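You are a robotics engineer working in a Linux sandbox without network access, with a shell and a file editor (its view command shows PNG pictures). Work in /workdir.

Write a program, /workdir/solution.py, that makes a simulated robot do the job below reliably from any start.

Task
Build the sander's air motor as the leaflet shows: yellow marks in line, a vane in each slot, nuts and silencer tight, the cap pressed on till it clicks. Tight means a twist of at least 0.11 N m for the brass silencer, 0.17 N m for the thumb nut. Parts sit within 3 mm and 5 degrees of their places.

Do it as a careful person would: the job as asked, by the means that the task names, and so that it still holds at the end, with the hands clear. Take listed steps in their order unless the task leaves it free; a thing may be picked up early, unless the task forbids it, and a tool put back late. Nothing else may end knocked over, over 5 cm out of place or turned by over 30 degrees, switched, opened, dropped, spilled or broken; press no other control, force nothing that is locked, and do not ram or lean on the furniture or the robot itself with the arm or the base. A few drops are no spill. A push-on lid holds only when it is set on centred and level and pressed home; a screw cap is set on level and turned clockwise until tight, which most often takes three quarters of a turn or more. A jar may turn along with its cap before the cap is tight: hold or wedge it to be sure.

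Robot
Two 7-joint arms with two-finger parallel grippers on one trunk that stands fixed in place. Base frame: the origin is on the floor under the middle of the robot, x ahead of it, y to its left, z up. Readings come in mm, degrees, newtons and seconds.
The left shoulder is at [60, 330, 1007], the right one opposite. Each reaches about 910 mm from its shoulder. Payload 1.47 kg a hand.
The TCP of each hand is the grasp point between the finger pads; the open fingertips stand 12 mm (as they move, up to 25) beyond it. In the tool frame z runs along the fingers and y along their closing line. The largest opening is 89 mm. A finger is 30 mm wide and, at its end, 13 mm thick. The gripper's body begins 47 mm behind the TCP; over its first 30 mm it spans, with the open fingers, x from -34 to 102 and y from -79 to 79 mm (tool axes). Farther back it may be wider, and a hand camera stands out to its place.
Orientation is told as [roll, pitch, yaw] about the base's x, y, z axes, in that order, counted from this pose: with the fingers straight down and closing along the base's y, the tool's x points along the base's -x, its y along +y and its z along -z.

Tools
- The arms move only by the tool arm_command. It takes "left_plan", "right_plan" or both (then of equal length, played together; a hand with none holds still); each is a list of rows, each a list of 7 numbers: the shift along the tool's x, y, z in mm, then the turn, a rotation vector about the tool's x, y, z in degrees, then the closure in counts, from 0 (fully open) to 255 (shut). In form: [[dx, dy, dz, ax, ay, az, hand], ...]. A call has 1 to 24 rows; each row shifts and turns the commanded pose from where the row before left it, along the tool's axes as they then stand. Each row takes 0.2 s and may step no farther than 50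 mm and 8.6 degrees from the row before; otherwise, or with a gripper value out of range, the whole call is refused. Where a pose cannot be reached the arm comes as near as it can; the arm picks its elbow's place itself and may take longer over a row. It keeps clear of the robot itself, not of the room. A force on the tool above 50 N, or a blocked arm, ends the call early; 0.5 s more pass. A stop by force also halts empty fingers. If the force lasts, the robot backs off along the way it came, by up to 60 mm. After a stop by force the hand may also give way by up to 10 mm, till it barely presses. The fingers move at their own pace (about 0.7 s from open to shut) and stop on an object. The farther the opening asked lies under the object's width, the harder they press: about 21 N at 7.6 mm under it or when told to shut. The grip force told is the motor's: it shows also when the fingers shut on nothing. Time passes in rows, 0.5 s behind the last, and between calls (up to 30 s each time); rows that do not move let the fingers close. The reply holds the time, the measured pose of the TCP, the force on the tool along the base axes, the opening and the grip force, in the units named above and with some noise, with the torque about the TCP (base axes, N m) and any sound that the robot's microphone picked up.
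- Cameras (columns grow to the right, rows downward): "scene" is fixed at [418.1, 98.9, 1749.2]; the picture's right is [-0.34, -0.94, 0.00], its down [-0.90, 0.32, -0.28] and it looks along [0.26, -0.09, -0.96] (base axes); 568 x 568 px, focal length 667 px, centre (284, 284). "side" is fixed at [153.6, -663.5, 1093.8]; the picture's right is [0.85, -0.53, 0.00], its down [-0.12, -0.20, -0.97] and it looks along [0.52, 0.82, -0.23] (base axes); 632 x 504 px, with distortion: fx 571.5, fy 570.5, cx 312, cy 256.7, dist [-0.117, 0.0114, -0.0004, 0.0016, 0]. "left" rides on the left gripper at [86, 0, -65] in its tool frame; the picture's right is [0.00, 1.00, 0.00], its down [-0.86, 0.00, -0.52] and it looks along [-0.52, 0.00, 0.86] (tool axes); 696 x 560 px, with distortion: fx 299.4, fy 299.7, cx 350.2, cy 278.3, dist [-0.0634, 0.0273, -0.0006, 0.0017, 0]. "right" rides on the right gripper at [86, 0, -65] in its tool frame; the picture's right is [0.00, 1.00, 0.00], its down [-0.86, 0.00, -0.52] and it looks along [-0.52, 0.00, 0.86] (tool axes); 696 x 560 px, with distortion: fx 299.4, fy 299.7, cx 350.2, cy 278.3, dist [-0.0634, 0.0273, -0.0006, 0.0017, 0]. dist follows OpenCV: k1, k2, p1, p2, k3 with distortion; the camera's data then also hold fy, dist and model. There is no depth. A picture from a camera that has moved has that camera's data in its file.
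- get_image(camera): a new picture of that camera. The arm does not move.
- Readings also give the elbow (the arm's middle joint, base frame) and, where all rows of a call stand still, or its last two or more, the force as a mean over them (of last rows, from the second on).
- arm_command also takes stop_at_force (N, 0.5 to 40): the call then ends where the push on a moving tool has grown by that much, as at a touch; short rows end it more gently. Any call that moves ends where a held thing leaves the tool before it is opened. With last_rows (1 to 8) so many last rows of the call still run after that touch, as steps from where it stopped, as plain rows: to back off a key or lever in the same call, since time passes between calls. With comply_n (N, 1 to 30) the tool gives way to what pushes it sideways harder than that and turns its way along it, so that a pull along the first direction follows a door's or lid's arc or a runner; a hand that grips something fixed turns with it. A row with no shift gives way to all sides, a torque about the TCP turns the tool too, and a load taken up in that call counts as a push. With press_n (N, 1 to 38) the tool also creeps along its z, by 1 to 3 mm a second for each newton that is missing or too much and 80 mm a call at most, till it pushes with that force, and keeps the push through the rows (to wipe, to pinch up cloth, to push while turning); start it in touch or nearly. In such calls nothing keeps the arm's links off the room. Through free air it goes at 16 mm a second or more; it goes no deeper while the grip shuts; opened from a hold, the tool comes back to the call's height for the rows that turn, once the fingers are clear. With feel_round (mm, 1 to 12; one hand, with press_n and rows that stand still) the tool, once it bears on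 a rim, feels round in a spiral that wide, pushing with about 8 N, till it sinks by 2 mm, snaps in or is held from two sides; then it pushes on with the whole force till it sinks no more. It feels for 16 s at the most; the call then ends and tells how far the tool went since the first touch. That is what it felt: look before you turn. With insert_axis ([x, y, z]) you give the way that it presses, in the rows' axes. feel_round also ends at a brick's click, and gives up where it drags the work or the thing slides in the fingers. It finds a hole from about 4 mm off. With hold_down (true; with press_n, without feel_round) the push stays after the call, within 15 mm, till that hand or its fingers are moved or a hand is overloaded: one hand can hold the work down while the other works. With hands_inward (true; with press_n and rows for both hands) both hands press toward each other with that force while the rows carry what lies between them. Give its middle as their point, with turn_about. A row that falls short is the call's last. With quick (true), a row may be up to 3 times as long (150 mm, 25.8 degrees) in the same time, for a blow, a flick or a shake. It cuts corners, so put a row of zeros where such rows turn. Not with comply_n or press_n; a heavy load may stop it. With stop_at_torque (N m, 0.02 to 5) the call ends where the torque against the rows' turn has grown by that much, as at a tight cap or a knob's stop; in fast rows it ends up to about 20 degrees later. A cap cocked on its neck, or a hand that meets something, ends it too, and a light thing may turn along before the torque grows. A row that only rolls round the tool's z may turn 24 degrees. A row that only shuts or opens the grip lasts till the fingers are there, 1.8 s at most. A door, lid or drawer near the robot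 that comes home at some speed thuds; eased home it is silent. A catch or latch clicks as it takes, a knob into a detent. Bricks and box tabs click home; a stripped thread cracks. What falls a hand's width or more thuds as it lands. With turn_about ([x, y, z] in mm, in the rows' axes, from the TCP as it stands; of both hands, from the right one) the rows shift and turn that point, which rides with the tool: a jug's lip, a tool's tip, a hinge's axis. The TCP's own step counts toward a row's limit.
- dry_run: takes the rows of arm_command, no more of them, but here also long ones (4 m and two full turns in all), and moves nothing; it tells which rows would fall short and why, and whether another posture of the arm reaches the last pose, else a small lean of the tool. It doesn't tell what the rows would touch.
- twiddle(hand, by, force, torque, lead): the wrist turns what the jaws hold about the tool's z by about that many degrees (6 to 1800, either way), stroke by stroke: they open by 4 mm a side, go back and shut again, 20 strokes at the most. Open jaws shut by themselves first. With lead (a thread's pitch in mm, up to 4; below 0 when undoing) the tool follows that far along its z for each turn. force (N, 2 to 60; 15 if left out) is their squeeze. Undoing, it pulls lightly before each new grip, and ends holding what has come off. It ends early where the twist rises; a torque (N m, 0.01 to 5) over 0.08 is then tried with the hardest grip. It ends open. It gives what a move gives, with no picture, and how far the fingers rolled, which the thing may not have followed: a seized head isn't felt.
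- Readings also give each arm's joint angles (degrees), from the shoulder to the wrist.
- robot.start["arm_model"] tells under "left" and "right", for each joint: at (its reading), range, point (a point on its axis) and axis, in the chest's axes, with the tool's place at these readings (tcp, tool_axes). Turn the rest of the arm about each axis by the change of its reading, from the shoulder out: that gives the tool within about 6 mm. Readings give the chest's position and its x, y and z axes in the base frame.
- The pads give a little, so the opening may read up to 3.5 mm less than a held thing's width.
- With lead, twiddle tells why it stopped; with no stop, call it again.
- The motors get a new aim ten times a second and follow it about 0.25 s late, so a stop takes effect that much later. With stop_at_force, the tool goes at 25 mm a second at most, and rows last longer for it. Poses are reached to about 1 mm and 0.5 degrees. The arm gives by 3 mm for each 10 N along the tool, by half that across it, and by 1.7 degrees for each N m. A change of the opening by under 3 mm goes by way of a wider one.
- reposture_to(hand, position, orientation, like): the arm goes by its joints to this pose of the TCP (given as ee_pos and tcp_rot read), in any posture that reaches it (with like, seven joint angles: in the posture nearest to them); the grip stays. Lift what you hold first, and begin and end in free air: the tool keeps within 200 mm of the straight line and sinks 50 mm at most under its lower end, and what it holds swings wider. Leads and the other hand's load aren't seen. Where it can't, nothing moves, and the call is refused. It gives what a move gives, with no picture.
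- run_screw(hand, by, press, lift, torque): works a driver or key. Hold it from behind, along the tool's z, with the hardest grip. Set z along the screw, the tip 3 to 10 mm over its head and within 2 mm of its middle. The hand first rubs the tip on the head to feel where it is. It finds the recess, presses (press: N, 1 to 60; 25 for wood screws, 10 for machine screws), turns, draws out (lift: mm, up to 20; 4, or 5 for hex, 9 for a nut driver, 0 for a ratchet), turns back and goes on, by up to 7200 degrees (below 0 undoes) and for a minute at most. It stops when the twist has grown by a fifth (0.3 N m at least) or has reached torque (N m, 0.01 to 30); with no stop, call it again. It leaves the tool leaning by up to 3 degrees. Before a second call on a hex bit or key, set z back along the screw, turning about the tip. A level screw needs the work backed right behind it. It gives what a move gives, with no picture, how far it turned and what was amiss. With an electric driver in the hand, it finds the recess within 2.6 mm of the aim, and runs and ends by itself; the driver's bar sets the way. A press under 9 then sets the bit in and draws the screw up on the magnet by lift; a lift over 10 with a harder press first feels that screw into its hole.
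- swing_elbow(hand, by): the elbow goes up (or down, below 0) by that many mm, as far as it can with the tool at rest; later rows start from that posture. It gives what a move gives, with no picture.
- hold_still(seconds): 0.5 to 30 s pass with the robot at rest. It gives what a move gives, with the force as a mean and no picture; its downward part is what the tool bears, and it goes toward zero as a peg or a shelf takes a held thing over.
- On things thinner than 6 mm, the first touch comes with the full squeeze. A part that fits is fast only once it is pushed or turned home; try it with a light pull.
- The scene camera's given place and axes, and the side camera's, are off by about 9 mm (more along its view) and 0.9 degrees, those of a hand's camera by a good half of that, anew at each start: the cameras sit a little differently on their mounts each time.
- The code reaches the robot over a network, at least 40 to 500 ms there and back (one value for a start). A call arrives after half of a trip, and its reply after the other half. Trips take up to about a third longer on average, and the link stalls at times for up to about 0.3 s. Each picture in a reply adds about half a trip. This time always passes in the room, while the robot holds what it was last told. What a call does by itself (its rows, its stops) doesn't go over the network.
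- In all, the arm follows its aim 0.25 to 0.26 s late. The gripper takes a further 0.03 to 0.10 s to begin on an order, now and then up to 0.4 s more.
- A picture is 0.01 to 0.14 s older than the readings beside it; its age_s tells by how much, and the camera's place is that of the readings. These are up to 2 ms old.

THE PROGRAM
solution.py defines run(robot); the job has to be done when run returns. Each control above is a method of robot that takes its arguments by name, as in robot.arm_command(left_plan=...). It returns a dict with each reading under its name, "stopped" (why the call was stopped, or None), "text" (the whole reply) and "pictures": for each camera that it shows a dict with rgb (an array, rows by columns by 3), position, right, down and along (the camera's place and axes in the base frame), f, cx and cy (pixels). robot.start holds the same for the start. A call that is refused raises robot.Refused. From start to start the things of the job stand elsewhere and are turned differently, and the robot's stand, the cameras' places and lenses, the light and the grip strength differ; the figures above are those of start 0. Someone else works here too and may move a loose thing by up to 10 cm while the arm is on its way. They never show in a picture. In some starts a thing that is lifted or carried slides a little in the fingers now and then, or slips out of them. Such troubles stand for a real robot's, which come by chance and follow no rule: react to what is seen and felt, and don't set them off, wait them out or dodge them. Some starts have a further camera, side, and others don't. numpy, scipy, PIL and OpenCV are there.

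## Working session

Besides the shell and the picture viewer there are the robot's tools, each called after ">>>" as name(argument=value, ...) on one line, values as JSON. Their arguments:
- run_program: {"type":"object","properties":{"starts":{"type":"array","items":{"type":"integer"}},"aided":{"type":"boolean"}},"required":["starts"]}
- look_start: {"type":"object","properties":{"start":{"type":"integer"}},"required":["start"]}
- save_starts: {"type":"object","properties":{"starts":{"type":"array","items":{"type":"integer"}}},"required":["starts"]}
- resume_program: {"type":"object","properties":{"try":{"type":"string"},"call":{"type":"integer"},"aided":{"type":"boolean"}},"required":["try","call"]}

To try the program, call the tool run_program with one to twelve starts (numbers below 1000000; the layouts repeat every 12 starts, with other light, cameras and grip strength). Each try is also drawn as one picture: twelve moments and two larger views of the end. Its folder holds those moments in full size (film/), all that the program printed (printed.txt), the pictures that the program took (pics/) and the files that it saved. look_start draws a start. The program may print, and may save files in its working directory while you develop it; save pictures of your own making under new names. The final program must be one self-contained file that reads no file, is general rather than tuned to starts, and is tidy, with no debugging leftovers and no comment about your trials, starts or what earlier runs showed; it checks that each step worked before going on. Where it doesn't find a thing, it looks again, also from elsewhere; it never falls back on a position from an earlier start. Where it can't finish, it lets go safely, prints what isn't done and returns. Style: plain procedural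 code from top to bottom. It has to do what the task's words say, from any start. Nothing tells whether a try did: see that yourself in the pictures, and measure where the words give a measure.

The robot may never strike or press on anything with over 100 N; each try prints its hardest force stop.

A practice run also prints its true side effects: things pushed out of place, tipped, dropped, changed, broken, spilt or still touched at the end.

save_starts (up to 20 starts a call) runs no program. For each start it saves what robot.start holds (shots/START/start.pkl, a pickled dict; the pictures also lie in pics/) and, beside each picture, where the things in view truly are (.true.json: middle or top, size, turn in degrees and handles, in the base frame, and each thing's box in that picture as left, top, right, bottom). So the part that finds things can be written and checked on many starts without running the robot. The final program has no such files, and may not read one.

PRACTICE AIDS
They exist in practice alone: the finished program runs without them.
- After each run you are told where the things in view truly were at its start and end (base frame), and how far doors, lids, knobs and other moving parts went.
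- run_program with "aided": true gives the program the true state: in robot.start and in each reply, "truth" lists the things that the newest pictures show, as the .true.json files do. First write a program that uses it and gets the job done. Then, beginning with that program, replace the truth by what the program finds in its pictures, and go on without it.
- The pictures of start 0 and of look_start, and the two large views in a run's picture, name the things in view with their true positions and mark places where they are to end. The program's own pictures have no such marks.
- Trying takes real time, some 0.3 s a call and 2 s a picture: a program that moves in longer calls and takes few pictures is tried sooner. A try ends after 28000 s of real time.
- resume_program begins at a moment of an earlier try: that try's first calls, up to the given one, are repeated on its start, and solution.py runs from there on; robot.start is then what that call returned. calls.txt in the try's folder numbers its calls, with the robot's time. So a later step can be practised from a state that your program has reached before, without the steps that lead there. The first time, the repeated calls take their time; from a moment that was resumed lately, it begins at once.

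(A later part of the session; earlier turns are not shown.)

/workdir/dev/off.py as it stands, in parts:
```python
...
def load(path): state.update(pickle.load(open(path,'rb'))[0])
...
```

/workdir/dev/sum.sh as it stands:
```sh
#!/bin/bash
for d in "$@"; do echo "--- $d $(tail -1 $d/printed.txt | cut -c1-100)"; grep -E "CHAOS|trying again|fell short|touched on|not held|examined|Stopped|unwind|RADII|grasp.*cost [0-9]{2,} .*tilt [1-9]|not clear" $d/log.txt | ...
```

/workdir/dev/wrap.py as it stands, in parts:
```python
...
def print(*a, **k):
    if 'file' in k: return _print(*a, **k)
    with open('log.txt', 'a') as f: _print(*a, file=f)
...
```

>>> run_program(starts=[0,3,4,6,7,8,9,10,11], aided=true)

```text
start 0: the program ran to its end; ended at 900 s after 370 calls; force stops 0; side effects: none; picture: runs/028_start0/film.png
truly, at the start (base frame, mm): ball bearing middle [556.0, 184.0, 745.0], turned -111.0 degrees; ball bearing middle [570.0, 269.0, 745.0], turned -127.0 degrees; slotted rotor middle [847.0, 190.0, 784.0], turned -95.0 degrees; motor cylinder middle [684.0, 273.0, 756.0], turned -123.0 degrees; rotor vane middle [545.0, -54.0, 764.0], turned 12.0 degrees; rotor vane middle [553.0, -91.0, 764.0], turned 12.0 degrees; rotor vane middle [561.0, -128.0, 764.0], turned 12.0 degrees; rotor vane middle [569.0, -165.0, 764.0], turned 12.0 degrees; rotor vane middle [577.0, -203.0, 764.0], turned 12.0 degrees; end plate middle [675.0, -140.0, 748.0], turned -101.0 degrees; thumb nut middle [824.0, -53.0, 749.0], turned -101.0 degrees; thumb nut middle [780.0, -192.0, 749.0], turned -123.0 degrees; dust cap middle [724.0, -268.0, 747.0], turned -59.0 degrees; brass silencer middle [842.0, 131.0, 786.0], turned -95.0 degrees; vane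 block middle [561.0, -128.0, 750.0], turned -78.0 degrees
truly, at the end (base frame, mm): ball bearing middle [679.0, 60.0, 820.0], turned -113.0 degrees; ball bearing middle [680.0, 60.0, 773.0], turned -136.0 degrees; slotted rotor middle [680.0, 60.0, 790.0], turned 26.0 degrees; motor cylinder middle [680.0, 60.0, 794.0], turned -90.0 degrees; rotor vane middle [678.0, 75.0, 794.0], turned -80.0 degrees; rotor vane middle [665.0, 62.0, 794.0], turned -10.0 degrees; rotor vane middle [672.0, 46.0, 794.0], turned 63.0 degrees; rotor vane middle [690.0, 49.0, 794.0], turned 135.0 degrees; rotor vane middle [693.0, 66.0, 794.0], turned -154.0 degrees; end plate middle [680.0, 60.0, 818.0], turned -90.0 degrees; thumb nut middle [680.0, 105.0, 829.0], turned -98.0 degrees; thumb nut middle [680.0, 15.0, 829.0], turned -84.0 degrees; dust cap middle [680.0, 60.0, 827.0], turned -44.0 degrees; brass silencer middle [680.0, -34.0, 792.0], turned 126.0 degrees
ALL DONE

start 3: the program ran to its end; ended at 836 s after 370 calls; force stops 0; side effects: none; picture: runs/028_start3/film.png
truly, at the start (base frame, mm): ball bearing middle [612.0, 144.0, 745.0], turned -84.0 degrees; ball bearing middle [578.0, 236.0, 745.0], turned -97.0 degrees; slotted rotor middle [776.0, 294.0, 784.0], turned -58.0 degrees; motor cylinder middle [676.0, 310.0, 756.0], turned -83.0 degrees; rotor vane middle [553.0, -65.0, 764.0], turned 10.0 degrees; rotor vane middle [560.0, -102.0, 764.0], turned 10.0 degrees; rotor vane middle [566.0, -140.0, 764.0], turned 10.0 degrees; rotor vane middle [572.0, -177.0, 764.0], turned 10.0 degrees; rotor vane middle [578.0, -215.0, 764.0], turned 10.0 degrees; end plate middle [708.0, -167.0, 748.0], turned -75.0 degrees;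 thumb nut middle [786.0, -31.0, 749.0], turned -109.0 degrees; thumb nut middle [788.0, -205.0, 749.0], turned -82.0 degrees; dust cap middle [610.0, -297.0, 747.0], turned -94.0 degrees; brass silencer middle [807.0, 243.0, 786.0], turned -58.0 degrees; vane block middle [566.0, -140.0, 750.0], turned -80.0 degrees
truly, at the end (base frame, mm): ball bearing middle [680.0, 59.0, 820.0], turned -111.0 degrees; ball bearing middle [680.0, 59.0, 773.0], turned -114.0 degrees; slotted rotor middle [680.0, 59.0, 790.0], turned 163.0 degrees; motor cylinder middle [680.0, 60.0, 794.0], turned -90.0 degrees; rotor vane middle [679.0, 74.0, 794.0], turned -89.0 degrees; rotor vane middle [694.0, 64.0, 794.0], turned -159.0 degrees; rotor vane middle [666.0, 63.0, 794.0], turned -14.0 degrees; rotor vane middle [671.0, 47.0, 794.0], turned 56.0 degrees; rotor vane middle [689.0, 47.0, 794.0], turned 130.0 degrees; end plate middle [680.0, 59.0, 818.0], turned -90.0 degrees; thumb nut middle [680.0, 105.0, 829.0], turned -122.0 degrees; thumb nut middle [680.0, 15.0, 829.0], turned -102.0 degrees; dust cap middle [680.0, 59.0, 827.0], turned -64.0 degrees; brass silencer middle [680.0, -34.0, 792.0], turned 94.0 degrees; vane block middle [566.0, -138.0, 750.0], turned -80.0 degrees
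ALL DONE

start 4: the program ran to its end; ended at 983 s after 460 calls; force stops 0; side effects: none; picture: runs/028_start4/film.png
truly, at the start (base frame, mm): ball bearing middle [613.0, 201.0, 745.0], turned -82.0 degrees; ball bearing middle [693.0, 171.0, 745.0], turned -106.0 degrees; slotted rotor middle [859.0, 167.0, 784.0], turned -105.0 degrees; motor cylinder middle [677.0, 313.0, 756.0], turned -92.0 degrees; rotor vane middle [521.0, -145.0, 764.0], turned 3.0 degrees; rotor vane middle [523.0, -183.0, 764.0], turned 3.0 degrees; rotor vane middle [525.0, -221.0, 764.0], turned 3.0 degrees; rotor vane middle [527.0, -259.0, 764.0], turned 3.0 degrees; rotor vane middle [529.0, -297.0, 764.0], turned 3.0 degrees; end plate middle [609.0, -205.0, 748.0], turned -98.0 degrees; thumb nut middle [716.0, -176.0, 749.0], turned -61.0 degrees; thumb nut middle [769.0, -138.0, 749.0], turned -88.0 degrees; dust cap middle [710.0, -299.0, 747.0], turned -107.0 degrees; brass silencer middle [843.0, 109.0, 786.0], turned -105.0 degrees; vane block middle [525.0, -221.0, 750.0], turned -87.0 degrees
truly, at the end (base frame, mm): ball bearing middle [680.0, 59.0, 773.0], turned -91.0 degrees; ball bearing middle [681.0, 59.0, 820.0], turned -111.0 degrees; slotted rotor middle [680.0, 59.0, 790.0], turned 26.0 degrees; motor cylinder middle [680.0, 60.0, 794.0], turned 90.0 degrees; rotor vane middle [679.0, 75.0, 794.0], turned -83.0 degrees; rotor vane middle [666.0, 62.0, 794.0], turned -10.0 degrees; rotor vane middle [673.0, 45.0, 794.0], turned 62.0 degrees; rotor vane middle [696.0, 67.0, 794.0], turned -150.0 degrees; rotor vane middle [692.0, 47.0, 794.0], turned 137.0 degrees; end plate middle [680.0, 59.0, 818.0], turned -90.0 degrees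; thumb nut middle [680.0, 15.0, 829.0], turned -70.0 degrees; thumb nut middle [680.0, 105.0, 829.0], turned -83.0 degrees; dust cap middle [680.0, 59.0, 827.0], turned -91.0 degrees; brass silencer middle [680.0, -34.0, 792.0], turned 170.0 degrees; vane block middle [525.0, -219.0, 750.0], turned -87.0 degrees
ALL DONE

start 6: the program ran to its end; ended at 528 s after 266 calls; force stops 0; side effects: none; picture: runs/028_start6/film.png
truly, at the start (base frame, mm): ball bearing middle [529.0, 166.0, 745.0], turned -87.0 degrees; ball bearing middle [535.0, 289.0, 745.0], turned -53.0 degrees; slotted rotor middle [797.0, 161.0, 784.0], turned -73.0 degrees; motor cylinder middle [696.0, 217.0, 756.0], turned -106.0 degrees; rotor vane middle [574.0, -12.0, 764.0], turned -14.0 degrees; rotor vane middle [565.0, -49.0, 764.0], turned -14.0 degrees; rotor vane middle [556.0, -86.0, 764.0], turned -14.0 degrees; rotor vane middle [547.0, -123.0, 764.0], turned -14.0 degrees; rotor vane middle [537.0, -160.0, 764.0], turned -14.0 degrees; end plate middle [665.0, -147.0, 748.0], turned -94.0 degrees; thumb nut middle [791.0, -136.0, 749.0], turned -63.0 degrees; thumb nut middle [885.0, -112.0, 749.0], turned -92.0 degrees; dust cap middle [719.0, -280.0, 747.0], turned -73.0 degrees; brass silencer middle [814.0, 104.0, 786.0], turned -73.0 degrees; vane block middle [556.0, -86.0, 750.0], turned -104.0 degrees
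truly, at the end (base frame, mm): ball bearing middle [529.0, 166.0, 745.0], turned -87.0 degrees; ball bearing middle [680.0, 60.0, 773.0], turned -68.0 degrees; slotted rotor middle [680.0, 60.0, 790.0], turned 12.0 degrees; motor cylinder middle [680.0, 60.0, 794.0], turned -90.0 degrees; rotor vane middle [695.0, 64.0, 794.0], turned -165.0 degrees; rotor vane middle [681.0, 76.0, 794.0], turned -93.0 degrees; rotor vane middle [667.0, 66.0, 794.0], turned -25.0 degrees; rotor vane middle [547.0, -123.0, 764.0], turned -14.0 degrees; rotor vane middle [688.0, 46.0, 794.0], turned 124.0 degrees; end plate middle [665.0, -147.0, 748.0], turned -94.0 degrees; thumb nut middle [791.0, -136.0, 749.0], turned -63.0 degrees; thumb nut middle [885.0, -112.0, 749.0], turned -92.0 degrees; dust cap middle [719.0, -280.0, 747.0], turned -73.0 degrees; brass silencer middle [814.0, 104.0, 786.0], turned -73.0 degrees
FAILED vane 5 Mishap('the vane could not be gripped')

start 7: the program ran to its end; ended at 284 s after 167 calls; force stops 0; side effects: none; picture: runs/028_start7/film.png
truly, at the start (base frame, mm): ball bearing middle [708.0, 193.0, 745.0], turned -81.0 degrees; ball bearing middle [599.0, 299.0, 745.0], turned -96.0 degrees; slotted rotor middle [847.0, 149.0, 784.0], turned -97.0 degrees; motor cylinder middle [758.0, 304.0, 756.0], turned -118.0 degrees; rotor vane middle [602.0, -84.0, 764.0], turned 1.0 degrees; rotor vane middle [603.0, -122.0, 764.0], turned 1.0 degrees; rotor vane middle [604.0, -160.0, 764.0], turned 1.0 degrees; rotor vane middle [605.0, -198.0, 764.0], turned 1.0 degrees; rotor vane middle [605.0, -236.0, 764.0], turned 1.0 degrees; end plate middle [713.0, -130.0, 748.0], turned -74.0 degrees; thumb nut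 middle [846.0, -133.0, 749.0], turned -80.0 degrees; thumb nut middle [895.0, -128.0, 749.0], turned -85.0 degrees; dust cap middle [718.0, -245.0, 747.0], turned -97.0 degrees; brass silencer middle [840.0, 89.0, 786.0], turned -97.0 degrees; vane block middle [604.0, -160.0, 750.0], turned -89.0 degrees
truly, at the end (base frame, mm): ball bearing middle [708.0, 193.0, 745.0], turned -81.0 degrees; ball bearing middle [680.0, 60.0, 773.0], turned -114.0 degrees; slotted rotor middle [681.0, 60.0, 790.0], turned -147.0 degrees; motor cylinder middle [680.0, 60.0, 794.0], turned -90.0 degrees; rotor vane middle [602.0, -85.0, 764.0], turned 1.0 degrees; rotor vane middle [603.0, -123.0, 764.0], turned 1.0 degrees; rotor vane middle [604.0, -161.0, 764.0], turned 1.0 degrees; rotor vane middle [605.0, -199.0, 764.0], turned 1.0 degrees; rotor vane middle [489.0, -172.0, 742.0], turned -72.0 degrees; end plate middle [713.0, -130.0, 748.0], turned -74.0 degrees; thumb nut middle [846.0, -133.0, 749.0], turned -80.0 degrees; thumb nut middle [895.0, -128.0, 749.0], turned -85.0 degrees; dust cap middle [718.0, -245.0, 747.0], turned -97.0 degrees; brass silencer middle [840.0, 90.0, 786.0], turned -97.0 degrees; vane block middle [604.0, -161.0, 750.0], turned -89.0 degrees
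FAILED vane 1 Mishap('the robot refused: it found no way there; nothing moved')

start 8: the program ran to its end; ended at 817 s after 345 calls; force stops 0; side effects: none; picture: runs/028_start8/film.png
truly, at the start (base frame, mm): ball bearing middle [565.0, 102.0, 745.0], turned -98.0 degrees; ball bearing middle [556.0, 227.0, 745.0], turned -70.0 degrees; slotted rotor middle [853.0, 235.0, 784.0], turned -89.0 degrees; motor cylinder middle [706.0, 202.0, 756.0], turned -67.0 degrees; rotor vane middle [594.0, -127.0, 764.0], turned 1.0 degrees; rotor vane middle [595.0, -165.0, 764.0], turned 1.0 degrees; rotor vane middle [596.0, -203.0, 764.0], turned 1.0 degrees; rotor vane middle [597.0, -241.0, 764.0], turned 1.0 degrees; rotor vane middle [597.0, -279.0, 764.0], turned 1.0 degrees; end plate middle [822.0, -40.0, 748.0], turned -120.0 degrees; thumb nut middle [707.0, -89.0, 749.0], turned -75.0 degrees; thumb nut middle [702.0, -216.0, 749.0], turned -71.0 degrees; dust cap middle [688.0, -323.0, 747.0], turned -103.0 degrees; brass silencer middle [854.0, 175.0, 786.0], turned -89.0 degrees; vane block middle [596.0, -203.0, 750.0], turned -89.0 degrees
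truly, at the end (base frame, mm): ball bearing middle [680.0, 60.0, 773.0], turned -90.0 degrees; ball bearing middle [556.0, 227.0, 745.0], turned -70.0 degrees; slotted rotor middle [680.0, 61.0, 790.0], turned -59.0 degrees; motor cylinder middle [680.0, 60.0, 794.0], turned -90.0 degrees; rotor vane middle [689.0, 45.0, 794.0], turned 125.0 degrees; rotor vane middle [695.0, 64.0, 794.0], turned -164.0 degrees; rotor vane middle [681.0, 75.0, 794.0], turned -92.0 degrees; rotor vane middle [668.0, 66.0, 794.0], turned -24.0 degrees; rotor vane middle [597.0, -279.0, 764.0], turned 1.0 degrees; end plate middle [822.0, -40.0, 748.0], turned -120.0 degrees; thumb nut middle [707.0, -89.0, 749.0], turned -75.0 degrees; thumb nut middle [702.0, -216.0, 749.0], turned -71.0 degrees; dust cap middle [688.0, -323.0, 747.0], turned -103.0 degrees; brass silencer middle [854.0, 175.0, 786.0], turned -89.0 degrees; vane block middle [596.0, -203.0, 750.0], turned -89.0 degrees
FAILED vane 5 Mishap('the vane could not be gripped')

start 9: the program ran to its end; ended at 1114 s after 448 calls; force stops 0; side effects: none; picture: runs/028_start9/film.png
truly, at the start (base frame, mm): ball bearing middle [573.0, 177.0, 745.0], turned -91.0 degrees; ball bearing middle [619.0, 304.0, 745.0], turned -119.0 degrees; slotted rotor middle [871.0, 172.0, 784.0], turned -114.0 degrees; motor cylinder middle [739.0, 236.0, 756.0], turned -83.0 degrees; rotor vane middle [563.0, -117.0, 764.0], turned -4.0 degrees; rotor vane middle [560.0, -155.0, 764.0], turned -4.0 degrees; rotor vane middle [557.0, -193.0, 764.0], turned -4.0 degrees; rotor vane middle [554.0, -231.0, 764.0], turned -4.0 degrees; rotor vane middle [551.0, -269.0, 764.0], turned -4.0 degrees; end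 plate middle [722.0, -195.0, 748.0], turned -93.0 degrees; thumb nut middle [766.0, -5.0, 749.0], turned -94.0 degrees; thumb nut middle [770.0, -100.0, 749.0], turned -65.0 degrees; dust cap middle [745.0, -318.0, 747.0], turned -59.0 degrees; brass silencer middle [846.0, 117.0, 786.0], turned -114.0 degrees; vane block middle [557.0, -193.0, 750.0], turned -94.0 degrees
truly, at the end (base frame, mm): ball bearing middle [681.0, 60.0, 820.0], turned -91.0 degrees; ball bearing middle [681.0, 60.0, 773.0], turned -135.0 degrees; slotted rotor middle [681.0, 60.0, 790.0], turned 34.0 degrees; motor cylinder middle [680.0, 60.0, 794.0], turned -90.0 degrees; rotor vane middle [676.0, 75.0, 794.0], turned -73.0 degrees; rotor vane middle [665.0, 60.0, 794.0], turned -2.0 degrees; rotor vane middle [675.0, 45.0, 794.0], turned 70.0 degrees; rotor vane middle [693.0, 50.0, 794.0], turned 143.0 degrees; rotor vane middle [694.0, 69.0, 794.0], turned -146.0 degrees; end plate middle [680.0, 60.0, 818.0], turned -90.0 degrees; thumb nut middle [680.0, 105.0, 829.0], turned -140.0 degrees; thumb nut middle [680.0, 15.0, 829.0], turned -4.0 degrees; dust cap middle [680.0, 60.0, 827.0], turned -30.0 degrees; brass silencer middle [680.0, -34.0, 792.0], turned 89.0 degrees; vane block middle [556.0, -193.0, 750.0], turned -95.0 degrees
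ALL DONE

start 10: the program ran to its end; ended at 1292 s after 526 calls; force stops 0; side effects: none; picture: runs/028_start10/film.png
truly, at the start (base frame, mm): ball bearing middle [609.0, 208.0, 745.0], turned -99.0 degrees; ball bearing middle [578.0, 327.0, 745.0], turned -100.0 degrees; slotted rotor middle [779.0, 264.0, 784.0], turned -95.0 degrees; motor cylinder middle [651.0, 315.0, 756.0], turned -83.0 degrees; rotor vane middle [576.0, -114.0, 764.0], turned -14.0 degrees; rotor vane middle [566.0, -151.0, 764.0], turned -14.0 degrees; rotor vane middle [557.0, -188.0, 764.0], turned -14.0 degrees; rotor vane middle [547.0, -225.0, 764.0], turned -14.0 degrees; rotor vane middle [538.0, -262.0, 764.0], turned -14.0 degrees; end plate middle [679.0, -150.0, 748.0], turned -99.0 degrees; thumb nut middle [816.0, -76.0, 749.0], turned -121.0 degrees; thumb nut middle [761.0, -184.0, 749.0], turned -88.0 degrees; dust cap middle [725.0, -329.0, 747.0], turned -83.0 degrees; brass silencer middle [773.0, 204.0, 786.0], turned -95.0 degrees; vane block middle [557.0, -188.0, 750.0], turned -104.0 degrees
truly, at the end (base frame, mm): ball bearing middle [680.0, 60.0, 773.0], turned -135.0 degrees; ball bearing middle [680.0, 60.0, 820.0], turned -131.0 degrees; slotted rotor middle [680.0, 60.0, 790.0], turned 94.0 degrees; motor cylinder middle [680.0, 60.0, 794.0], turned -90.0 degrees; rotor vane middle [694.0, 66.0, 794.0], turned -157.0 degrees; rotor vane middle [679.0, 76.0, 794.0], turned -86.0 degrees; rotor vane middle [666.0, 64.0, 794.0], turned -11.0 degrees; rotor vane middle [672.0, 47.0, 794.0], turned 60.0 degrees; rotor vane middle [691.0, 48.0, 794.0], turned 132.0 degrees; end plate middle [680.0, 60.0, 818.0], turned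 -90.0 degrees; thumb nut middle [680.0, 105.0, 829.0], turned -118.0 degrees; thumb nut middle [680.0, 15.0, 829.0], turned -99.0 degrees; dust cap middle [680.0, 60.0, 827.0], turned -83.0 degrees; brass silencer middle [680.0, -34.0, 792.0], turned 178.0 degrees; vane block middle [557.0, -189.0, 750.0], turned -104.0 degrees
ALL DONE

start 11: the program ran to its end; ended at 497 s after 243 calls; force stops 0; side effects: motor vane1 on the floor; picture: runs/028_start11/film.png
truly, at the start (base frame, mm): ball bearing middle [585.0, 155.0, 745.0], turned -72.0 degrees; ball bearing middle [609.0, 322.0, 745.0], turned -74.0 degrees; slotted rotor middle [828.0, 207.0, 784.0], turned -124.0 degrees; motor cylinder middle [670.0, 205.0, 756.0], turned -68.0 degrees; rotor vane middle [582.0, -132.0, 764.0], turned 8.0 degrees; rotor vane middle [587.0, -169.0, 764.0], turned 8.0 degrees; rotor vane middle [593.0, -207.0, 764.0], turned 8.0 degrees; rotor vane middle [598.0, -245.0, 764.0], turned 8.0 degrees; rotor vane middle [604.0, -282.0, 764.0], turned 8.0 degrees; end plate middle [687.0, -155.0, 748.0], turned -95.0 degrees; thumb nut middle [791.0, -114.0, 749.0], turned -122.0 degrees; thumb nut middle [779.0, -239.0, 749.0], turned -54.0 degrees; dust cap middle [708.0, -289.0, 747.0], turned -113.0 degrees; brass silencer middle [794.0, 157.0, 786.0], turned -124.0 degrees; vane block middle [593.0, -207.0, 750.0], turned -82.0 degrees
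truly, at the end (base frame, mm): ball bearing middle [680.0, 60.0, 773.0], turned -68.0 degrees; ball bearing middle [609.0, 322.0, 745.0], turned -74.0 degrees; slotted rotor middle [680.0, 60.0, 790.0], turned 14.0 degrees; motor cylinder middle [680.0, 60.0, 794.0], turned -90.0 degrees; rotor vane middle [689.0, 46.0, 794.0], turned 127.0 degrees; rotor vane middle [224.0, -301.0, 2.0], turned 176.0 degrees; rotor vane middle [695.0, 64.0, 794.0], turned -163.0 degrees; rotor vane middle [681.0, 75.0, 794.0], turned -91.0 degrees; rotor vane middle [667.0, 65.0, 794.0], turned -22.0 degrees; end plate middle [687.0, -155.0, 748.0], turned -95.0 degrees; thumb nut middle [791.0, -114.0, 749.0], turned -122.0 degrees; thumb nut middle [779.0, -239.0, 749.0], turned -54.0 degrees; dust cap middle [708.0, -289.0, 747.0], turned -113.0 degrees; brass silencer middle [794.0, 157.0, 786.0], turned -124.0 degrees; vane block middle [593.0, -206.0, 750.0], turned -82.0 degrees
FAILED vane 5 Trouble('the vane is nowhere to be seen')
```

```bash
cd /workdir; dev/sum.sh runs/028_start{0,3,4,9,10} | cut -c1-120; grep -h "drag" runs/028_*/log.txt | cut -c1-140
```

```text
--- runs/028_start0 ALL DONE
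 RADII 156:13.5 84:14.9 12:15.8 300:17.0 228:15.5
 RADII 170:13.7 98:14.8 26:14.8 314:15.4 242:15.2
 CHAOS drop nut 1 [ 781. -192. 895.]
nut 1: the nut slipped in the fingers
 examined nut 1 tilt 180 middle [ 806.33 -224.38 746.49
 grasp nut 1 right w 24.4 cost 280 lean 45 droop -0.11 roll 177 -> lean 30 droop 0.65 roll 256 tilt 105 at [ 621. -306. 
 examined nut 1 tilt 54 middle [ 614.97 -307.69 752.44
--- runs/028_start3 ALL DONE
 CHAOS drop rotor [748. 227. 920.]
rotor: the rotor slipped in the fingers
 examined rotor tilt 90 middle [704.07 222.24 759.66
 grasp rotor left w 40.0 cost 191 lean 0 droop 0.81 roll 329 -> lean 0 droop 0.58 roll 270 tilt 90 at [566. 281. 760.]
 examined rotor tilt 90 middle [559.93 243.41 759.69
 RADII 156:13.4 84:14.6 12:15.5 300:16.5 228:15.2
 RADII 163:14.3 91:15.2 19:15.7 307:16.3 235:14.9
--- runs/028_start4 ALL DONE
 CHAOS drop cylinder [677. 313. 894.]
cylinder: the cylinder slipped in the fingers
 examined cylinder tilt 0 middle [737.01 436.15 755.85
 RADII 158:13.6 86:14.4 14:15.7 302:17.2 230:15.0
 RADII 170:14.6 98:15.1 26:17.1 314:16.9 242:15.5
 fell short 0 None [4.72 2.58 0.4 
 fell short 0 None [1.62 2.2 4.4 
silencer: the silencer does not sit at its place
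 fell short 0 None [ 3.41 -1.84 -4.95
 fell short 0 None [1.24 1.78 5.25
 examined silencer tilt 101 middle [704.07 -38.66 788.05
 grasp silencer right w 22.5 cost 227 lean 0 droop 0.92 roll 157 -> lean 0 droop 0.65 roll 89 tilt 101 at [542. -43. 754
 examined silencer tilt 101 middle [529.18 -23.26 750.23
 examined silencer tilt 0 middle [529.43 -27.38 761.85
--- runs/028_start9 ALL DONE
 RADII 158:13.3 86:15.0 14:15.9 302:16.4 230:15.3
 RADII 178:23.2 106:15.3 34:16.0 322:15.6 250:15.7
 CHAOS drop plate [ 721. -195. 871.]
end plate: the plate slipped in the fingers
 examined plate tilt 0 middle [ 803.24 -131.41 745.8 
 examined plate tilt 0 middle [ 769.18 -194.98 745.8 
 fell short 0 None [-0.95 4.65 -2.1 
 CHAOS drop nut 1 [ 770. -100. 858.]
nut 1: the nut slipped in the fingers
 examined nut 1 tilt 54 middle [760.51 -62.47 752.42
 touched on the way down 12.170770804358312 [ 0.5 -0.2 0.1]
nut 2: the nut could not be gripped
 touched on the way down 12.370788216706046 [0. 0. 0.1]
nut 2: the nut could not be gripped
 examined nut 2 tilt 0 middle [765.72 -5.42 750.8 
 touched on the way down 12.17072658666234 [-0.1 0.8 0.8]
nut 2: the nut could not be gripped
 examined nut 2 tilt 0 middle [765.73 -5.31 750.8 
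nut 2: the nut slipped in the fingers
 fell short 0 None [ 4.24 -4.94 0.4 
 examined nut 2 tilt 0 middle [768.04 -5.14 750.8 
--- runs/028_start10 ALL DONE
 CHAOS drop bearing 2 [623. 179. 889.]
lower bearing: the bearing slipped in the fingers
 examined bearing 2 tilt 0 middle [618.79 232.51 744.95
 RADII 159:14.2 87:15.1 15:15.7 303:16.7 231:15.6
 RADII 166:14.3 94:15.1 22:15.4 310:16.5 238:15.0
 CHAOS drop silencer [747. 137. 898.]
silencer: the silencer slipped in the fingers
 examined silencer tilt 101 middle [899.42 145.22 750.28
 examined silencer tilt 101 middle [899.41 144.96 750.27
 examined silencer tilt 101 middle [899.28 144.84 750.31
 examined silencer tilt 101 middle [899.3 145.01 750.36
 examined silencer tilt 101 middle [899.61 144.86 750.26
 examined silencer tilt 101 middle [899.44 144.77 750.33
silencer: the silencer could not be set upright
 fell short 0 None [0.22 4.63 2.4 
 examined silencer tilt 101 middle [899.47 144.93 750.31
 examined silencer tilt 101 middle [883.76 136.46 750.3 
 grasp silencer left w 22.5 cost 273 lean 55 droop 0.25 roll 107 -> lean 55 droop 0.58 roll 70 tilt 101 at [609. 251. 75
 examined silencer tilt 101 middle [605.55 229.85 750.35
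 examined silencer tilt 0 middle [604.8 245.36 761.95
 fell short 0 None [-0.01 -5.42 -1.4 
  drag silencer left [-69.28 -40.     0.  ] lean 50.0 -1.3195866556345663 [ 0.1 -0.6  0.5]
  dragged [-68.4  -39.72   0.98] [ 0.4  0.  -0.3]
  drag silencer left [-69.28 -40.     0.  ] lean 50.0 -1.2054988728194758 [0.5 0.5 0.7]
  dragged [-69.28 -40.66  -0.11] [0.3 0.6 0.3]
  drag silencer left [-69.28 -40.     0.  ] lean 50.0 6.4558352950447215 [0.6 0.2 0.3]
  dragged [-61.95 -42.74   2.36] [0.6 1.1 1. ]
  drag silencer left [-69.28 -40.     0.  ] lean 50.0 -1.0931000068924277 [-0.3 -0.6  0.8]
  dragged [-68.67 -39.41  -0.49] [ 0.3 -0.2  0.4]
  drag silencer left [-69.28 -40.     0.  ] lean 50.0 -1.297089331334746 [ 0.3 -0.3 -0.3]
  dragged [-69.88 -41.36  -0.6 ] [ 0.2 -0.3  0.6]
  drag silencer left [-69.28 -40.     0.  ] lean 50.0 -1.3683827648105762 [ 0.  -0.5  0.5]
  dragged [-68.32 -37.87  -1.77] [ 0.2  0.  -0.2]
  drag silencer left [-69.28 -40.     0.  ] lean 50.0 -1.446186924821518 [0.9 0.3 2.1]
  dragged [-67.55 -37.13  -0.45] [ 0.6 -0.3  0.9]
  drag vane 2 left [-21.21 -21.21   0.  ] lean 24.99999999999997 0.03415392664294359 [-0.1  0.8  4.4]
  dragged [-21.34 -19.29  -0.27] [0.3 1.2 4.3]
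  drag plate right [-40.   -69.28   0.  ] lean 24.99999999999997 -7.444299365144047 [-0.7  0.   1.2]
  dragged [-40.03 -69.28  -8.04] [0.1 1.1 0.3]
```

```bash
cd /workdir; for s in 6 8; do echo "--- $s"; sed -n '/== vane 5/,$p' runs/028_start$s/log.txt | grep -v "^    " | cut -c1-150 | head -14; done; echo; sed -n '/== vane 1/,$p' runs/028_start7/log.txt | grep -v "^    " | cut -c1-190 | head -22
```

```text
--- 6
== vane 5
  vane 4 seen 1.00 off 0.8 [ 547.13 -122.73  747.8 ] [  0.   -0.  -14.2]
  grasp vane 4 right w 3.6 cost 10 lean 6 droop 0.54 roll 220 -> lean 6 droop 0.86 roll 163 tilt 0 at [670.  50. 792.]
  down [-0.06  0.4  -0.11] [ 0.1 -0.2 -0.2] [3.9, 23.3, 21.2, 120.8, -21.3, 34.2, 54.9]
vane 5: the vane slipped in the fingers; trying again
  survey bearing 2 [528.5  165.75 739.8 ] [0. 0. 0.]
  survey rotor block [804.3 136.6 739.8] [ 0.   0.  18.6]
  survey vane block [555.35 -85.65 739.8 ] [  0.    0.  -13.6]
  survey plate [ 665.  -145.5  739.8] [ 0.   0.  -3.8]
  survey nut 1 [ 790.83 -134.5   739.8 ] [0. 0. 0.]
  survey nut 2 [ 884.   -109.93  739.8 ] [0. 0. 0.]
  survey cap [ 718.4 -276.3  739.8] [0. 0. 0.]
  examined vane 4 tilt 0 middle [ 547.08 -123.19  775.4 ] [ 547.08 -123.19  759.8 ] [  0.    0.  161.5]
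  vane 4 seen 0.96 off 7.0 [ 553.81 -125.05  759.8 ] [ -0.   -0.  163.9]
--- 8
== vane 5
  vane 5 seen 1.00 off 0.6 [ 597.81 -279.8   747.85] [0.  0.  0.9]
  grasp vane 5 right w 3.6 cost 9 lean 6 droop 0.52 roll 185 -> lean 6 droop 0.87 roll 162 tilt 0 at [671.  49. 792.]
  down [ 0.41 -0.32  0.14] [ 0.7 -0.1 -0.5] [37.3, 26.5, -32.3, 119.7, 23.5, 33.6, -11.6]
vane 5: the vane slipped in the fingers; trying again
  survey bearing 1 [555.5  228.   739.85] [0. 0. 0.]
  survey rotor block [852.5  209.57 739.85] [0.  0.  2.8]
  survey vane block [ 595.88 -202.62  739.85] [0.  0.  1.2]
  survey plate [820.81 -38.81 739.85] [  0.   0. -30.]
  survey nut 1 [ 702.31 -214.31  739.85] [0. 0. 0.]
  survey nut 2 [707.75 -90.   739.85] [0. 0. 0.]
  survey cap [ 687.   -319.    739.85] [0. 0. 0.]
  swing elbow [54.4, 42.4, -59.4, 106.0, 43.2, 57.7, -37.9]
  -> [18.4, 25.7, -15.4, 108.6, 8.8, 46.8, -15.9] [ 0.45 -1.02  0.42]

== vane 1
  vane 5 seen 1.00 off 2.2 [ 606.16 -236.25  747.95] [0.  0.  2.5]
  grasp vane 5 right w 3.6 cost 9 lean 6 droop 0.54 roll 188 -> lean 6 droop 0.86 roll 179 tilt 0 at [668.  53. 792.]
  down [ 0.25 -1.35  1.04] [ 0.6  0.8 -0.1] [0.7, 24.5, 9.4, 117.4, -8.6, 32.5, 13.9]
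  CHAOS drop vane 5 [ 611. -166.  909.]
vane 1: the vane slipped in the fingers; trying again
  survey bearing 2 [708.5  193.5  739.95] [0. 0. 0.]
  survey rotor block [844.25 123.75 739.95] [ 0.   0.  -5.8]
  survey vane block [ 602.63 -159.16  739.95] [0.  0.  2.1]
  survey plate [ 709.4  -128.7   739.95] [ 0.   0.  16.8]
  survey nut 1 [ 892.57 -129.    739.95] [0. 0. 0.]
  survey nut 2 [ 843.69 -133.31  739.95] [0. 0. 0.]
  survey cap [ 715.25 -243.75  739.95] [0. 0. 0.]
  examined vane 5 tilt 90 middle [ 490.77 -171.14  741.63] [ 475.89 -175.81  741.63] [60.1 81.9 81.9]
  grasp vane 5 left w 11.8 cost 55 lean 55 droop 0.31 roll 276 -> lean 35 droop 0.29 roll 279 tilt 180 at [500. -10. 771.]
  down [ 1.96  0.2  -0.21] [ 0.5 -0.6  0.2] [-67.8, -84.2, 111.7, 89.1, 23.2, 39.8, 81.6]
  swing elbow [-66.7, -81.8, 109.8, 90.4, 22.4, 41.1, 79.7]
  -> [-99.4, -50.2, 159.2, 87.6, -52.2, 52.3, 121.4] [0.67 0.76 1.11]
  unwind
vane 1: the robot refused: it found no way there; nothing moved; trying again
  TRUE 114 vane 5 [ 0.  -0.9  0.2] tool [ 0.   0.9 -0.2] tilt 35 w 12.2
  swing elbow [-106.8, 32.1, 120.5, 119.8, -28.0, 78.9, 23.7]
```

```bash
cd /workdir; python3 - <<'EOF'
import re
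def tr(s,a,b):
    for l in open(f'runs/028_start{s}/trace.txt'):
        n=int(l.split()[0])
        if a<=n<=b: print(re.sub(r" T \[.*?\]","",l.strip()).replace(', ',',')[:215])
for s in (6,8):
    c=int(re.findall(r'SAVED 8 call (\d+)',open(f'runs/028_start{s}/log.txt').read())[0]); tr(s,c+4,c+9)
print(); tr(7,100,122)
EOF
sed -n '/== vane 5/,$p' runs/028_start6/log.txt | grep -v "^    \|survey" | cut -c1-150 | sed -n 7,14p
```

```text
150 273.7 arm_com r 7 {'stop_at_force': 6} [535.9,-119.5,793.2] [-0.1,6.1,165.6] F [0.1,-0.2,-0.2] w 18.0 0.1 J [4,23,21,121,-21,34,55]
151 274.8 arm_com r 1  [535.9,-119.9,793.2] [-0.1,6.1,165.6] F [-1.1,0.3,-0.1] w 3.5 18.3 J [4,23,21,121,-21,34,55]
152 276.1 arm_com r 3  [536.1,-120.4,823.1] [-0.1,6.1,165.6] F [0.2,-0.1,0.9] w 0.0 16.8 J [3,19,23,120,-18,38,52]
153 276.9 arm_com r 1  [536.1,-120.3,822.8] [-0.1,6.1,165.6] F [0.4,-0.4,0.1] w 0.0 16.8 J [3,20,23,120,-18,38,52] stopped in row 1 (right hand): the held thing left the tool; the comma
154 280.5 arm_com r 14  [399.2,-469.5,999.5] [-0.2,-0.1,-120.2] F [0.2,0.8,-0.2] w 0.0 17.1 J [-14,-21,-8,132,-3,69,-80]
229 535.1 arm_com r 6 {'stop_at_force': 6} [586.7,-280.3,793.5] [0.2,6.0,-179.1] F [0.7,-0.1,-0.5] w 17.9 0.0 J [37,26,-32,120,24,34,-12]
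230 536.6 arm_com r 1  [586.7,-280.0,793.5] [-0.1,6.0,-179.2] F [-0.1,0.5,-0.8] w 3.6 25.2 J [37,26,-32,120,24,34,-12]
231 538.1 arm_com r 3  [586.6,-279.5,823.0] [-0.1,6.1,-179.1] F [0.2,-0.3,0.7] w 3.6 25.1 J [39,23,-34,120,20,37,-9]
232 540.8 arm_com r 15  [614.4,-155.6,905.9] [0.0,5.4,-161.4] F [-1.2,3.0,0.0] w 0.0 22.6 J [44,23,-30,102,15,53,-11] stopped in row 9 (right hand): the held thing left the tool; the comma
233 541.8 arm_com r 1  [615.3,-161.8,906.4] [0.1,5.6,-161.9] F [0.7,0.0,-0.5] w 0.0 23.0 J [44,23,-31,102,15,53,-11]
234 545.2 arm_com r 12  [400.3,-470.5,1000.2] [-0.1,-0.1,-119.7] F [-0.1,0.3,0.1] w 0.0 22.6 J [30,-30,-44,131,-22,73,-63]

100 192.8 arm_com r 16  [488.8,-168.2,824.4] [-0.1,0.2,-29.2] F [0.1,0.4,0.6] w 88.9 0.0 J [12,11,9,130,-2,40,-128]
102 198.1 arm_com r 22  [488.9,-166.9,822.6] [0.0,0.1,-149.2] F [0.8,-0.3,0.2] w 88.9 0.1 J [15,11,6,130,-2,39,-9]
104 203.4 arm_com r 22  [490.5,-167.9,823.4] [-0.2,0.0,90.7] F [0.9,-0.1,0.9] w 88.9 0.1 J [18,11,3,130,-1,39,111]
106 212.0 arm_com r 24  [400.4,-470.1,1000.0] [0.1,0.1,-119.9] F [0.2,0.2,0.0] w 88.9 0.1 J [16,-25,-33,132,-14,70,-70]
107 217.7 arm_com l 23  [472.5,-177.3,795.2] [0.2,54.8,-162.3] F [-0.6,-0.5,0.6] w 20.5 0.1 J [-67,-82,110,90,22,41,80]
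108 222.8 arm_com l 21 {'stop_at_force': 3} [473.1,-177.1,766.9] [0.1,54.7,-162.4] F [0.5,-0.6,0.2] w 20.5 0.0 J [-68,-84,112,89,23,40,82] stopped in row 21 (left hand): the force on the tool changed by as muc
109 223.8 arm_com l 1  [473.3,-176.7,766.8] [-0.3,55.1,-162.7] F [0.1,-1.7,0.3] w 12.2 28.0 J [-68,-84,112,89,23,40,82]
110 225.1 arm_com l 3  [473.4,-176.6,796.4] [-0.3,55.1,-162.7] F [0.5,0.2,-0.5] w 12.2 28.3 J [-67,-82,110,90,22,41,80]
111 227.0 swing_e l 0 {'hand': 'left','by': 250} [473.4,-177.4,796.7] [-0.3,54.8,-162.7] F [0.4,-0.3,0.4] w 12.2 27.2 J [-99,-50,159,88,-52,52,121]
112 231.7 arm_com l 20  [470.6,333.4,1026.6] [0.0,0.4,180.0] F [0.2,0.2,0.4] w 12.2 28.0 J [-107,32,120,120,-28,79,24]
113 232.7 arm_com l 1  [470.6,333.3,1026.5] [-0.1,0.4,180.0] F [-0.1,-0.1,-0.4] w 12.2 28.0 J [-107,32,120,120,-28,79,24]
115 234.1 swing_e l 0 {'hand': 'left','by': 250} [470.7,333.2,1026.4] [-0.1,0.4,180.0] F [-0.3,-0.5,-0.4] w 12.2 28.3 J [-129,20,135,121,-14,74,12]
116 234.9 arm_com l 1  [469.3,330.5,1030.4] [0.3,0.0,180.0] F [-0.4,0.5,0.1] w 12.2 28.1 J [-129,20,135,120,-14,75,12]
117 235.9 arm_com l 1  [469.5,330.6,1030.4] [0.3,0.0,180.0] F [-0.2,0.3,-0.5] w 12.2 27.6 J [-129,20,135,120,-14,74,12]
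119 237.3 swing_e l 0 {'hand': 'left','by': 250} [470.2,329.9,1031.1] [0.1,-0.4,180.0] F [-0.3,-0.9,-0.4] w 12.2 27.5 J [-146,15,150,120,-8,74,7]
120 238.1 arm_com l 1  [470.1,329.8,1031.2] [0.0,0.4,180.0] F [-0.7,-0.7,0.3] w 12.2 28.2 J [-146,16,150,121,-8,73,7]
121 239.1 arm_com l 1  [470.1,329.8,1031.0] [0.0,0.3,180.0] F [-0.1,0.6,0.7] w 12.2 27.5 J [-146,16,150,121,-8,73,7]
  vane 4 seen 0.96 off 7.0 [ 553.81 -125.05  759.8 ] [ -0.   -0.  163.9]
  grasp vane 4 right w 3.6 cost 9 lean 6 droop 0.57 roll 221 -> lean 6 droop 0.86 roll 163 tilt 0 at [670.  50. 792.]
  down [-0.23 -0.44 -0.81] [ 0.2 -0.2 -0.5] [32.1, 21.1, -8.0, 120.3, -1.8, 34.0, 42.2]
  not held 0.2
vane 5: the vane could not be gripped; trying again
  examined vane 4 tilt 0 middle [ 547.16 -122.91  775.4 ] [ 547.16 -122.91  759.8 ] [  0.   0. -19.]
  swing elbow [71.6, 36.0, -55.8, 110.8, 37.1, 53.8, 85.1]
  -> [53.2, 26.0, -33.6, 112.3, 19.2, 47.7, 96.8] [-0.45  0.35 -0.52]
```

```bash
cd /workdir; python3 - <<'EOF'
import re,pickle,numpy as np
s=pickle.load(open('shots/0/start.pkl','rb')); print(s['arm_model']['left']['range'], s['arm_model']['right']['range'])
def tr(s,a,b):
    for l in open(f'runs/028_start{s}/trace.txt'):
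        n=int(l.split()[0])
        if a<=n<=b: print(re.sub(r" T \[.*?\]","",l.strip()).replace(', ',',')[:190])
import subprocess
print(subprocess.getoutput("sed -n '/== nut 2/,/== tight/p' runs/028_start9/log.txt | grep -v '^    \\|survey' | cut -c1-170 | head -7"))
c=int(re.findall(r'SAVED 13 call (\d+)',open(f'runs/028_start9/log.txt').read())[0]); tr(9,c+1,c+7)
print(subprocess.getoutput("sed -n '/== silencer/,/== tight/p' runs/028_start4/log.txt | grep -v '^    \\|survey' | cut -c1-170 | head -16"))
print(subprocess.getoutput("grep -h 'fell short' runs/028_*/log.txt | cut -c1-150"))
EOF
```

```text
[[-175.0, 175.0], [-116.0, 118.0], [-175.0, 175.0], [-3.0, 181.0], [-175.0, 175.0], [-95.0, 178.0], [-175.0, 175.0]] [[-175.0, 175.0], [-116.0, 118.0], [-175.0, 175.0], [-3.0, 181.0], [-175.0, 175.0], [-95.0, 178.0], [-175.0, 175.0]]
== nut 2
  nut 2 seen 0.93 off 1.1 [766.44  -5.35 739.8 ] [0. 0. 0.]
  grasp nut 2 left w 24.4 cost 14 lean 20 droop 0.68 roll 174 -> lean 20 droop 0.51 roll 168 tilt 0 at [680. 105. 824.]
  touched on the way down 12.170770804358312 [ 0.5 -0.2  0.1]
nut 2: the nut could not be gripped; trying again
  nut 2 seen 0.89 off 1.0 [766.46  -5.31 739.8 ] [0. 0. 0.]
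  grasp nut 2 left w 24.4 cost 14 lean 20 droop 0.68 roll 174 -> lean 20 droop 0.51 roll 168 tilt 0 at [680. 105. 824.]
277 594.6 arm_com r 22  [399.8,-470.2,1002.6] [0.1,-0.3,-119.8] F [0.4,0.8,0.4] w 32.1 0.0 J [32,-32,-45,131,-23,74,-62]
278 600.2 arm_com l 21  [765.3,-3.5,813.5] [-0.2,19.9,149.9] F [0.6,0.2,1.0] w 54.3 0.2 J [19,62,12,54,-12,45,0]
280 602.3 arm_com l 2  [765.7,-4.7,797.5] [-0.2,19.9,149.9] F [-0.1,-0.8,0.5] w 38.3 0.0 J [19,64,12,53,-12,44,0]
281 604.2 arm_com l 6 {'stop_at_force': 6} [765.6,-5.0,785.8] [-0.2,19.9,149.9] F [0.5,-0.2,0.1] w 38.3 0.0 J [19,65,12,53,-12,43,0] stopped in row 6 (left hand): the force on the tool chang
282 605.5 arm_com l 3  [765.4,-4.8,815.4] [-0.1,19.9,149.9] F [-0.5,0.8,-0.1] w 38.3 0.1 J [19,62,12,53,-12,45,0]
283 610.5 arm_com l 21  [399.2,470.0,999.1] [0.1,0.1,120.1] F [-0.7,-0.6,-0.7] w 38.3 0.1 J [-21,-21,-1,132,0,69,-82]
== silencer
  silencer seen 0.55 off 2.7 [840.71 108.43 764.85] [  0.    0.  -13.4]
  grasp silencer left w 22.5 cost 32 lean 30 droop 0.52 roll 183 -> lean 30 droop 0.50 roll 237 tilt 0 at [680. -35. 775.]
  down [-0.61  0.56  0.95] [ 0.9 -1.2 -0.7] [16.0, 62.6, 0.0, 59.1, -2.9, 28.4, 4.6]
  TRUE 354 silencer [1.2 1.1 0.4] tool [ 1.4 -0.7  0.4] tilt 0 w 23.9
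  lower (0, 0) True F [ 0.  -0.7  0.9] [ 2.32 -4.4   6.98] [-0.  -0.2 -0.2]
   | left joints allow a turn about the tool's z of: [260.0, -140.0] | the left tool went since the first touch: [-2.8, -12.2, -2.3]
  felt [ -2.61 -15.9    4.6 ] [-0.6 -0.4 -0.3]
  TRUE 358 silencer [3.6 1.9 0.7] tool [ 3.8 -0.9  1.4] tilt 38 w 23.9
  silencer seated 0.00 [2.19 0.44 0.  ] [0. 0. 0.]
  swing elbow [47.0, -41.9, -53.8, 129.7, -33.4, 80.4, -52.0]
  -> [16.0, -25.7, -32.7, 131.4, -14.6, 71.4, -69.1] [-0.58 -1.01 -2.88]
  silencer seated 0.32 [ 0.12 -0.73 -0.  ] [-0. -0.  0.]
  silencer seated 0.00 [-2.45 -1.42  0.  ] [0. 0. 0.]
  silencer seated 0.16 [-0.5  -0.74  0.  ] [-0. -0. -0.]
silencer: the silencer does not sit at its place; trying again
  fell short 0 None [0.22 4.63 2.4 ] [ 0.2  0.3 -0. ] [1.4, -23.6, -20.7, 133.5, -8.5, 68.7, -74.7]
  fell short 0 None [-0.01 -5.42 -1.4 ] [-0.1 -0.   0.3] [7.1, -24.7, -25.3, 132.8, -11.0, 70.1, -72.1]
  fell short 0 None [-1.38 -4.86 -3.44] [ 0.44 -0.   -0.09] [15.8, 60.8, 23.1, 63.2, 3.1, 46.5, -66.2]
  fell short 0 None [4.72 2.58 0.4 ] [ 0.1  0.2 -0.1] [34.9, -31.7, -47.2, 130.6, -23.5, 73.6, -60.8]
  fell short 0 None [1.62 2.2  4.4 ] [0.2 0.1 0.3] [-20.7, -21.3, -1.2, 133.4, -0.4, 67.7, -82.0]
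  fell short 0 None [ 3.41 -1.84 -4.95] [0.2  0.1  0.18] [23.1, 63.4, 1.7, 41.7, -1.6, 75.1, -129.2]
  fell short 0 None [1.24 1.78 5.25] [-0.04  0.09 -0.08] [41.3, 32.6, -19.3, 101.7, 22.0, 24.4, -25.0]
  fell short 0 None [-0.95  4.65 -2.1 ] [-0.2  0.  -0.3] [-23.7, -21.8, 1.1, 132.7, 0.5, 69.3, -82.6]
  fell short 0 None [ 4.24 -4.94  0.4 ] [-0.1  0.1  0.4] [-21.9, -19.8, 0.0, 131.4, 0.2, 68.4, -82.4]
```

```bash
cd /workdir; python3 - <<'EOF'
import re,pickle,numpy as np
def tr(s,a,b):
    for l in open(f'runs/028_start{s}/trace.txt'):
        n=int(l.split()[0])
        if a<=n<=b: print(re.sub(r" T \[.*?\]","",l.strip()).replace(', ',',')[:170])
tr(4,345,357)
EOF
grep -h -o "stopped in row.*" runs/028_start4/calls.txt runs/028_start4/log.txt | sed -E 's/row [0-9]+/row/' | sort | uniq -c | sort -rn | head -5 | cut -c1-400; head -c 600 runs/028_start4/calls.txt; ls runs/028_start4 | grep -v pkl
```

```text
345 721.9 arm_com l 10 {'press_n': 15} [681.0,60.1,858.8] [-0.2,0.1,75.2] F [-3.9,2.1,14.0] w 0.0 22.2 J [13,50,18,63,-14,69,-75]  heard:snap
346 723.2 arm_com l 4  [680.1,59.6,885.5] [0.3,0.2,75.2] F [0.3,0.8,-0.3] w 0.0 22.3 J [13,49,18,60,-14,73,-75]
347 727.8 arm_com l 17  [837.5,110.5,844.8] [-0.2,30.0,166.4] F [-0.2,1.1,-0.6] w 52.5 0.0 J [16,60,0,58,-3,33,4]
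349 729.3 arm_com l 2  [834.5,107.9,828.5] [-0.2,29.9,166.3] F [-0.1,1.0,-0.6] w 36.4 0.1 J [16,60,0,59,-3,31,5]
350 731.3 arm_com l 7 {'stop_at_force': 6} [834.6,110.3,804.6] [-0.2,29.9,166.3] F [0.9,-1.2,-0.7] w 36.4 0.0 J [16,63,0,59,-3,28,5]
351 732.4 arm_com l 1  [834.6,110.3,804.7] [-0.2,29.9,166.3] F [0.3,0.4,0.0] w 23.9 28.1 J [16,63,0,59,-3,28,5]
352 733.6 arm_com l 3  [833.7,110.6,833.8] [-0.2,29.8,166.3] F [0.5,-0.8,0.5] w 23.9 27.5 J [16,60,0,60,-3,31,4]
353 737.0 arm_com l 14  [670.8,-33.8,831.2] [-0.3,29.8,-165.0] F [-1.0,0.4,-0.4] w 23.9 27.9 J [52,46,-22,83,-15,35,65]
355 737.8 arm_com l 1  [674.4,-38.6,830.4] [-0.2,30.2,-165.5] F [-0.4,-0.1,-1.0] w 23.9 28.0 J [51,48,-21,82,-15,35,65]
356 741.0 arm_com l 15 {'stop_at_force': 4} [677.3,-40.2,817.6] [-0.2,30.1,-165.3] F [0.0,-0.7,0.9] w 23.9 28.0 J [51,49,-21,81,-15,35,65] stopped in row 13 (left hand): 
357 751.3 arm_com l 3 {'press_n': 8,'feel_round': 3,'insert_axis': [-0.5015107371594573,0.003019942030594469,0.8651461497711874]} [675.3,-52.2,815.2] [0.5,30.3,-165.1] F 
      3 stopped in row (right hand): it sank and bears again, or is held from two sides; the commanded pose is now the measured one
      1 stopped in row (right hand): the torque grew by the amount asked; the commanded pose is now the measured one
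1 4.3 s arm_command
2 8.4 s arm_command
3 8.5 s get_image
4 14.2 s arm_command
5 14.2 s get_image
6 17.9 s arm_command
7 17.9 s get_image
8 21.4 s arm_command
9 21.4 s get_image
10 24.9 s arm_command
11 24.9 s get_image
12 28.2 s arm_command
13 28.4 s get_image
14 33.0 s arm_command
15 35.7 s arm_command
16 37.0 s arm_command
17 41.5 s arm_command
18 46.7 s arm_command
19 46.7 s get_image
20 50.3 s arm_command
21 50.4 s get_image
22 53.9 s arm_command
23 53.9 s get_image
24 57.3 s arm_command
25 57.4 s get_image
26 60.5 s arm_command
27 60.6 s get_image
28 64.8 s arm_command
29 67.6 s arm_commcalls.txt
film
film.png
log.txt
pics
printed.txt
solution.py
trace.txt
```

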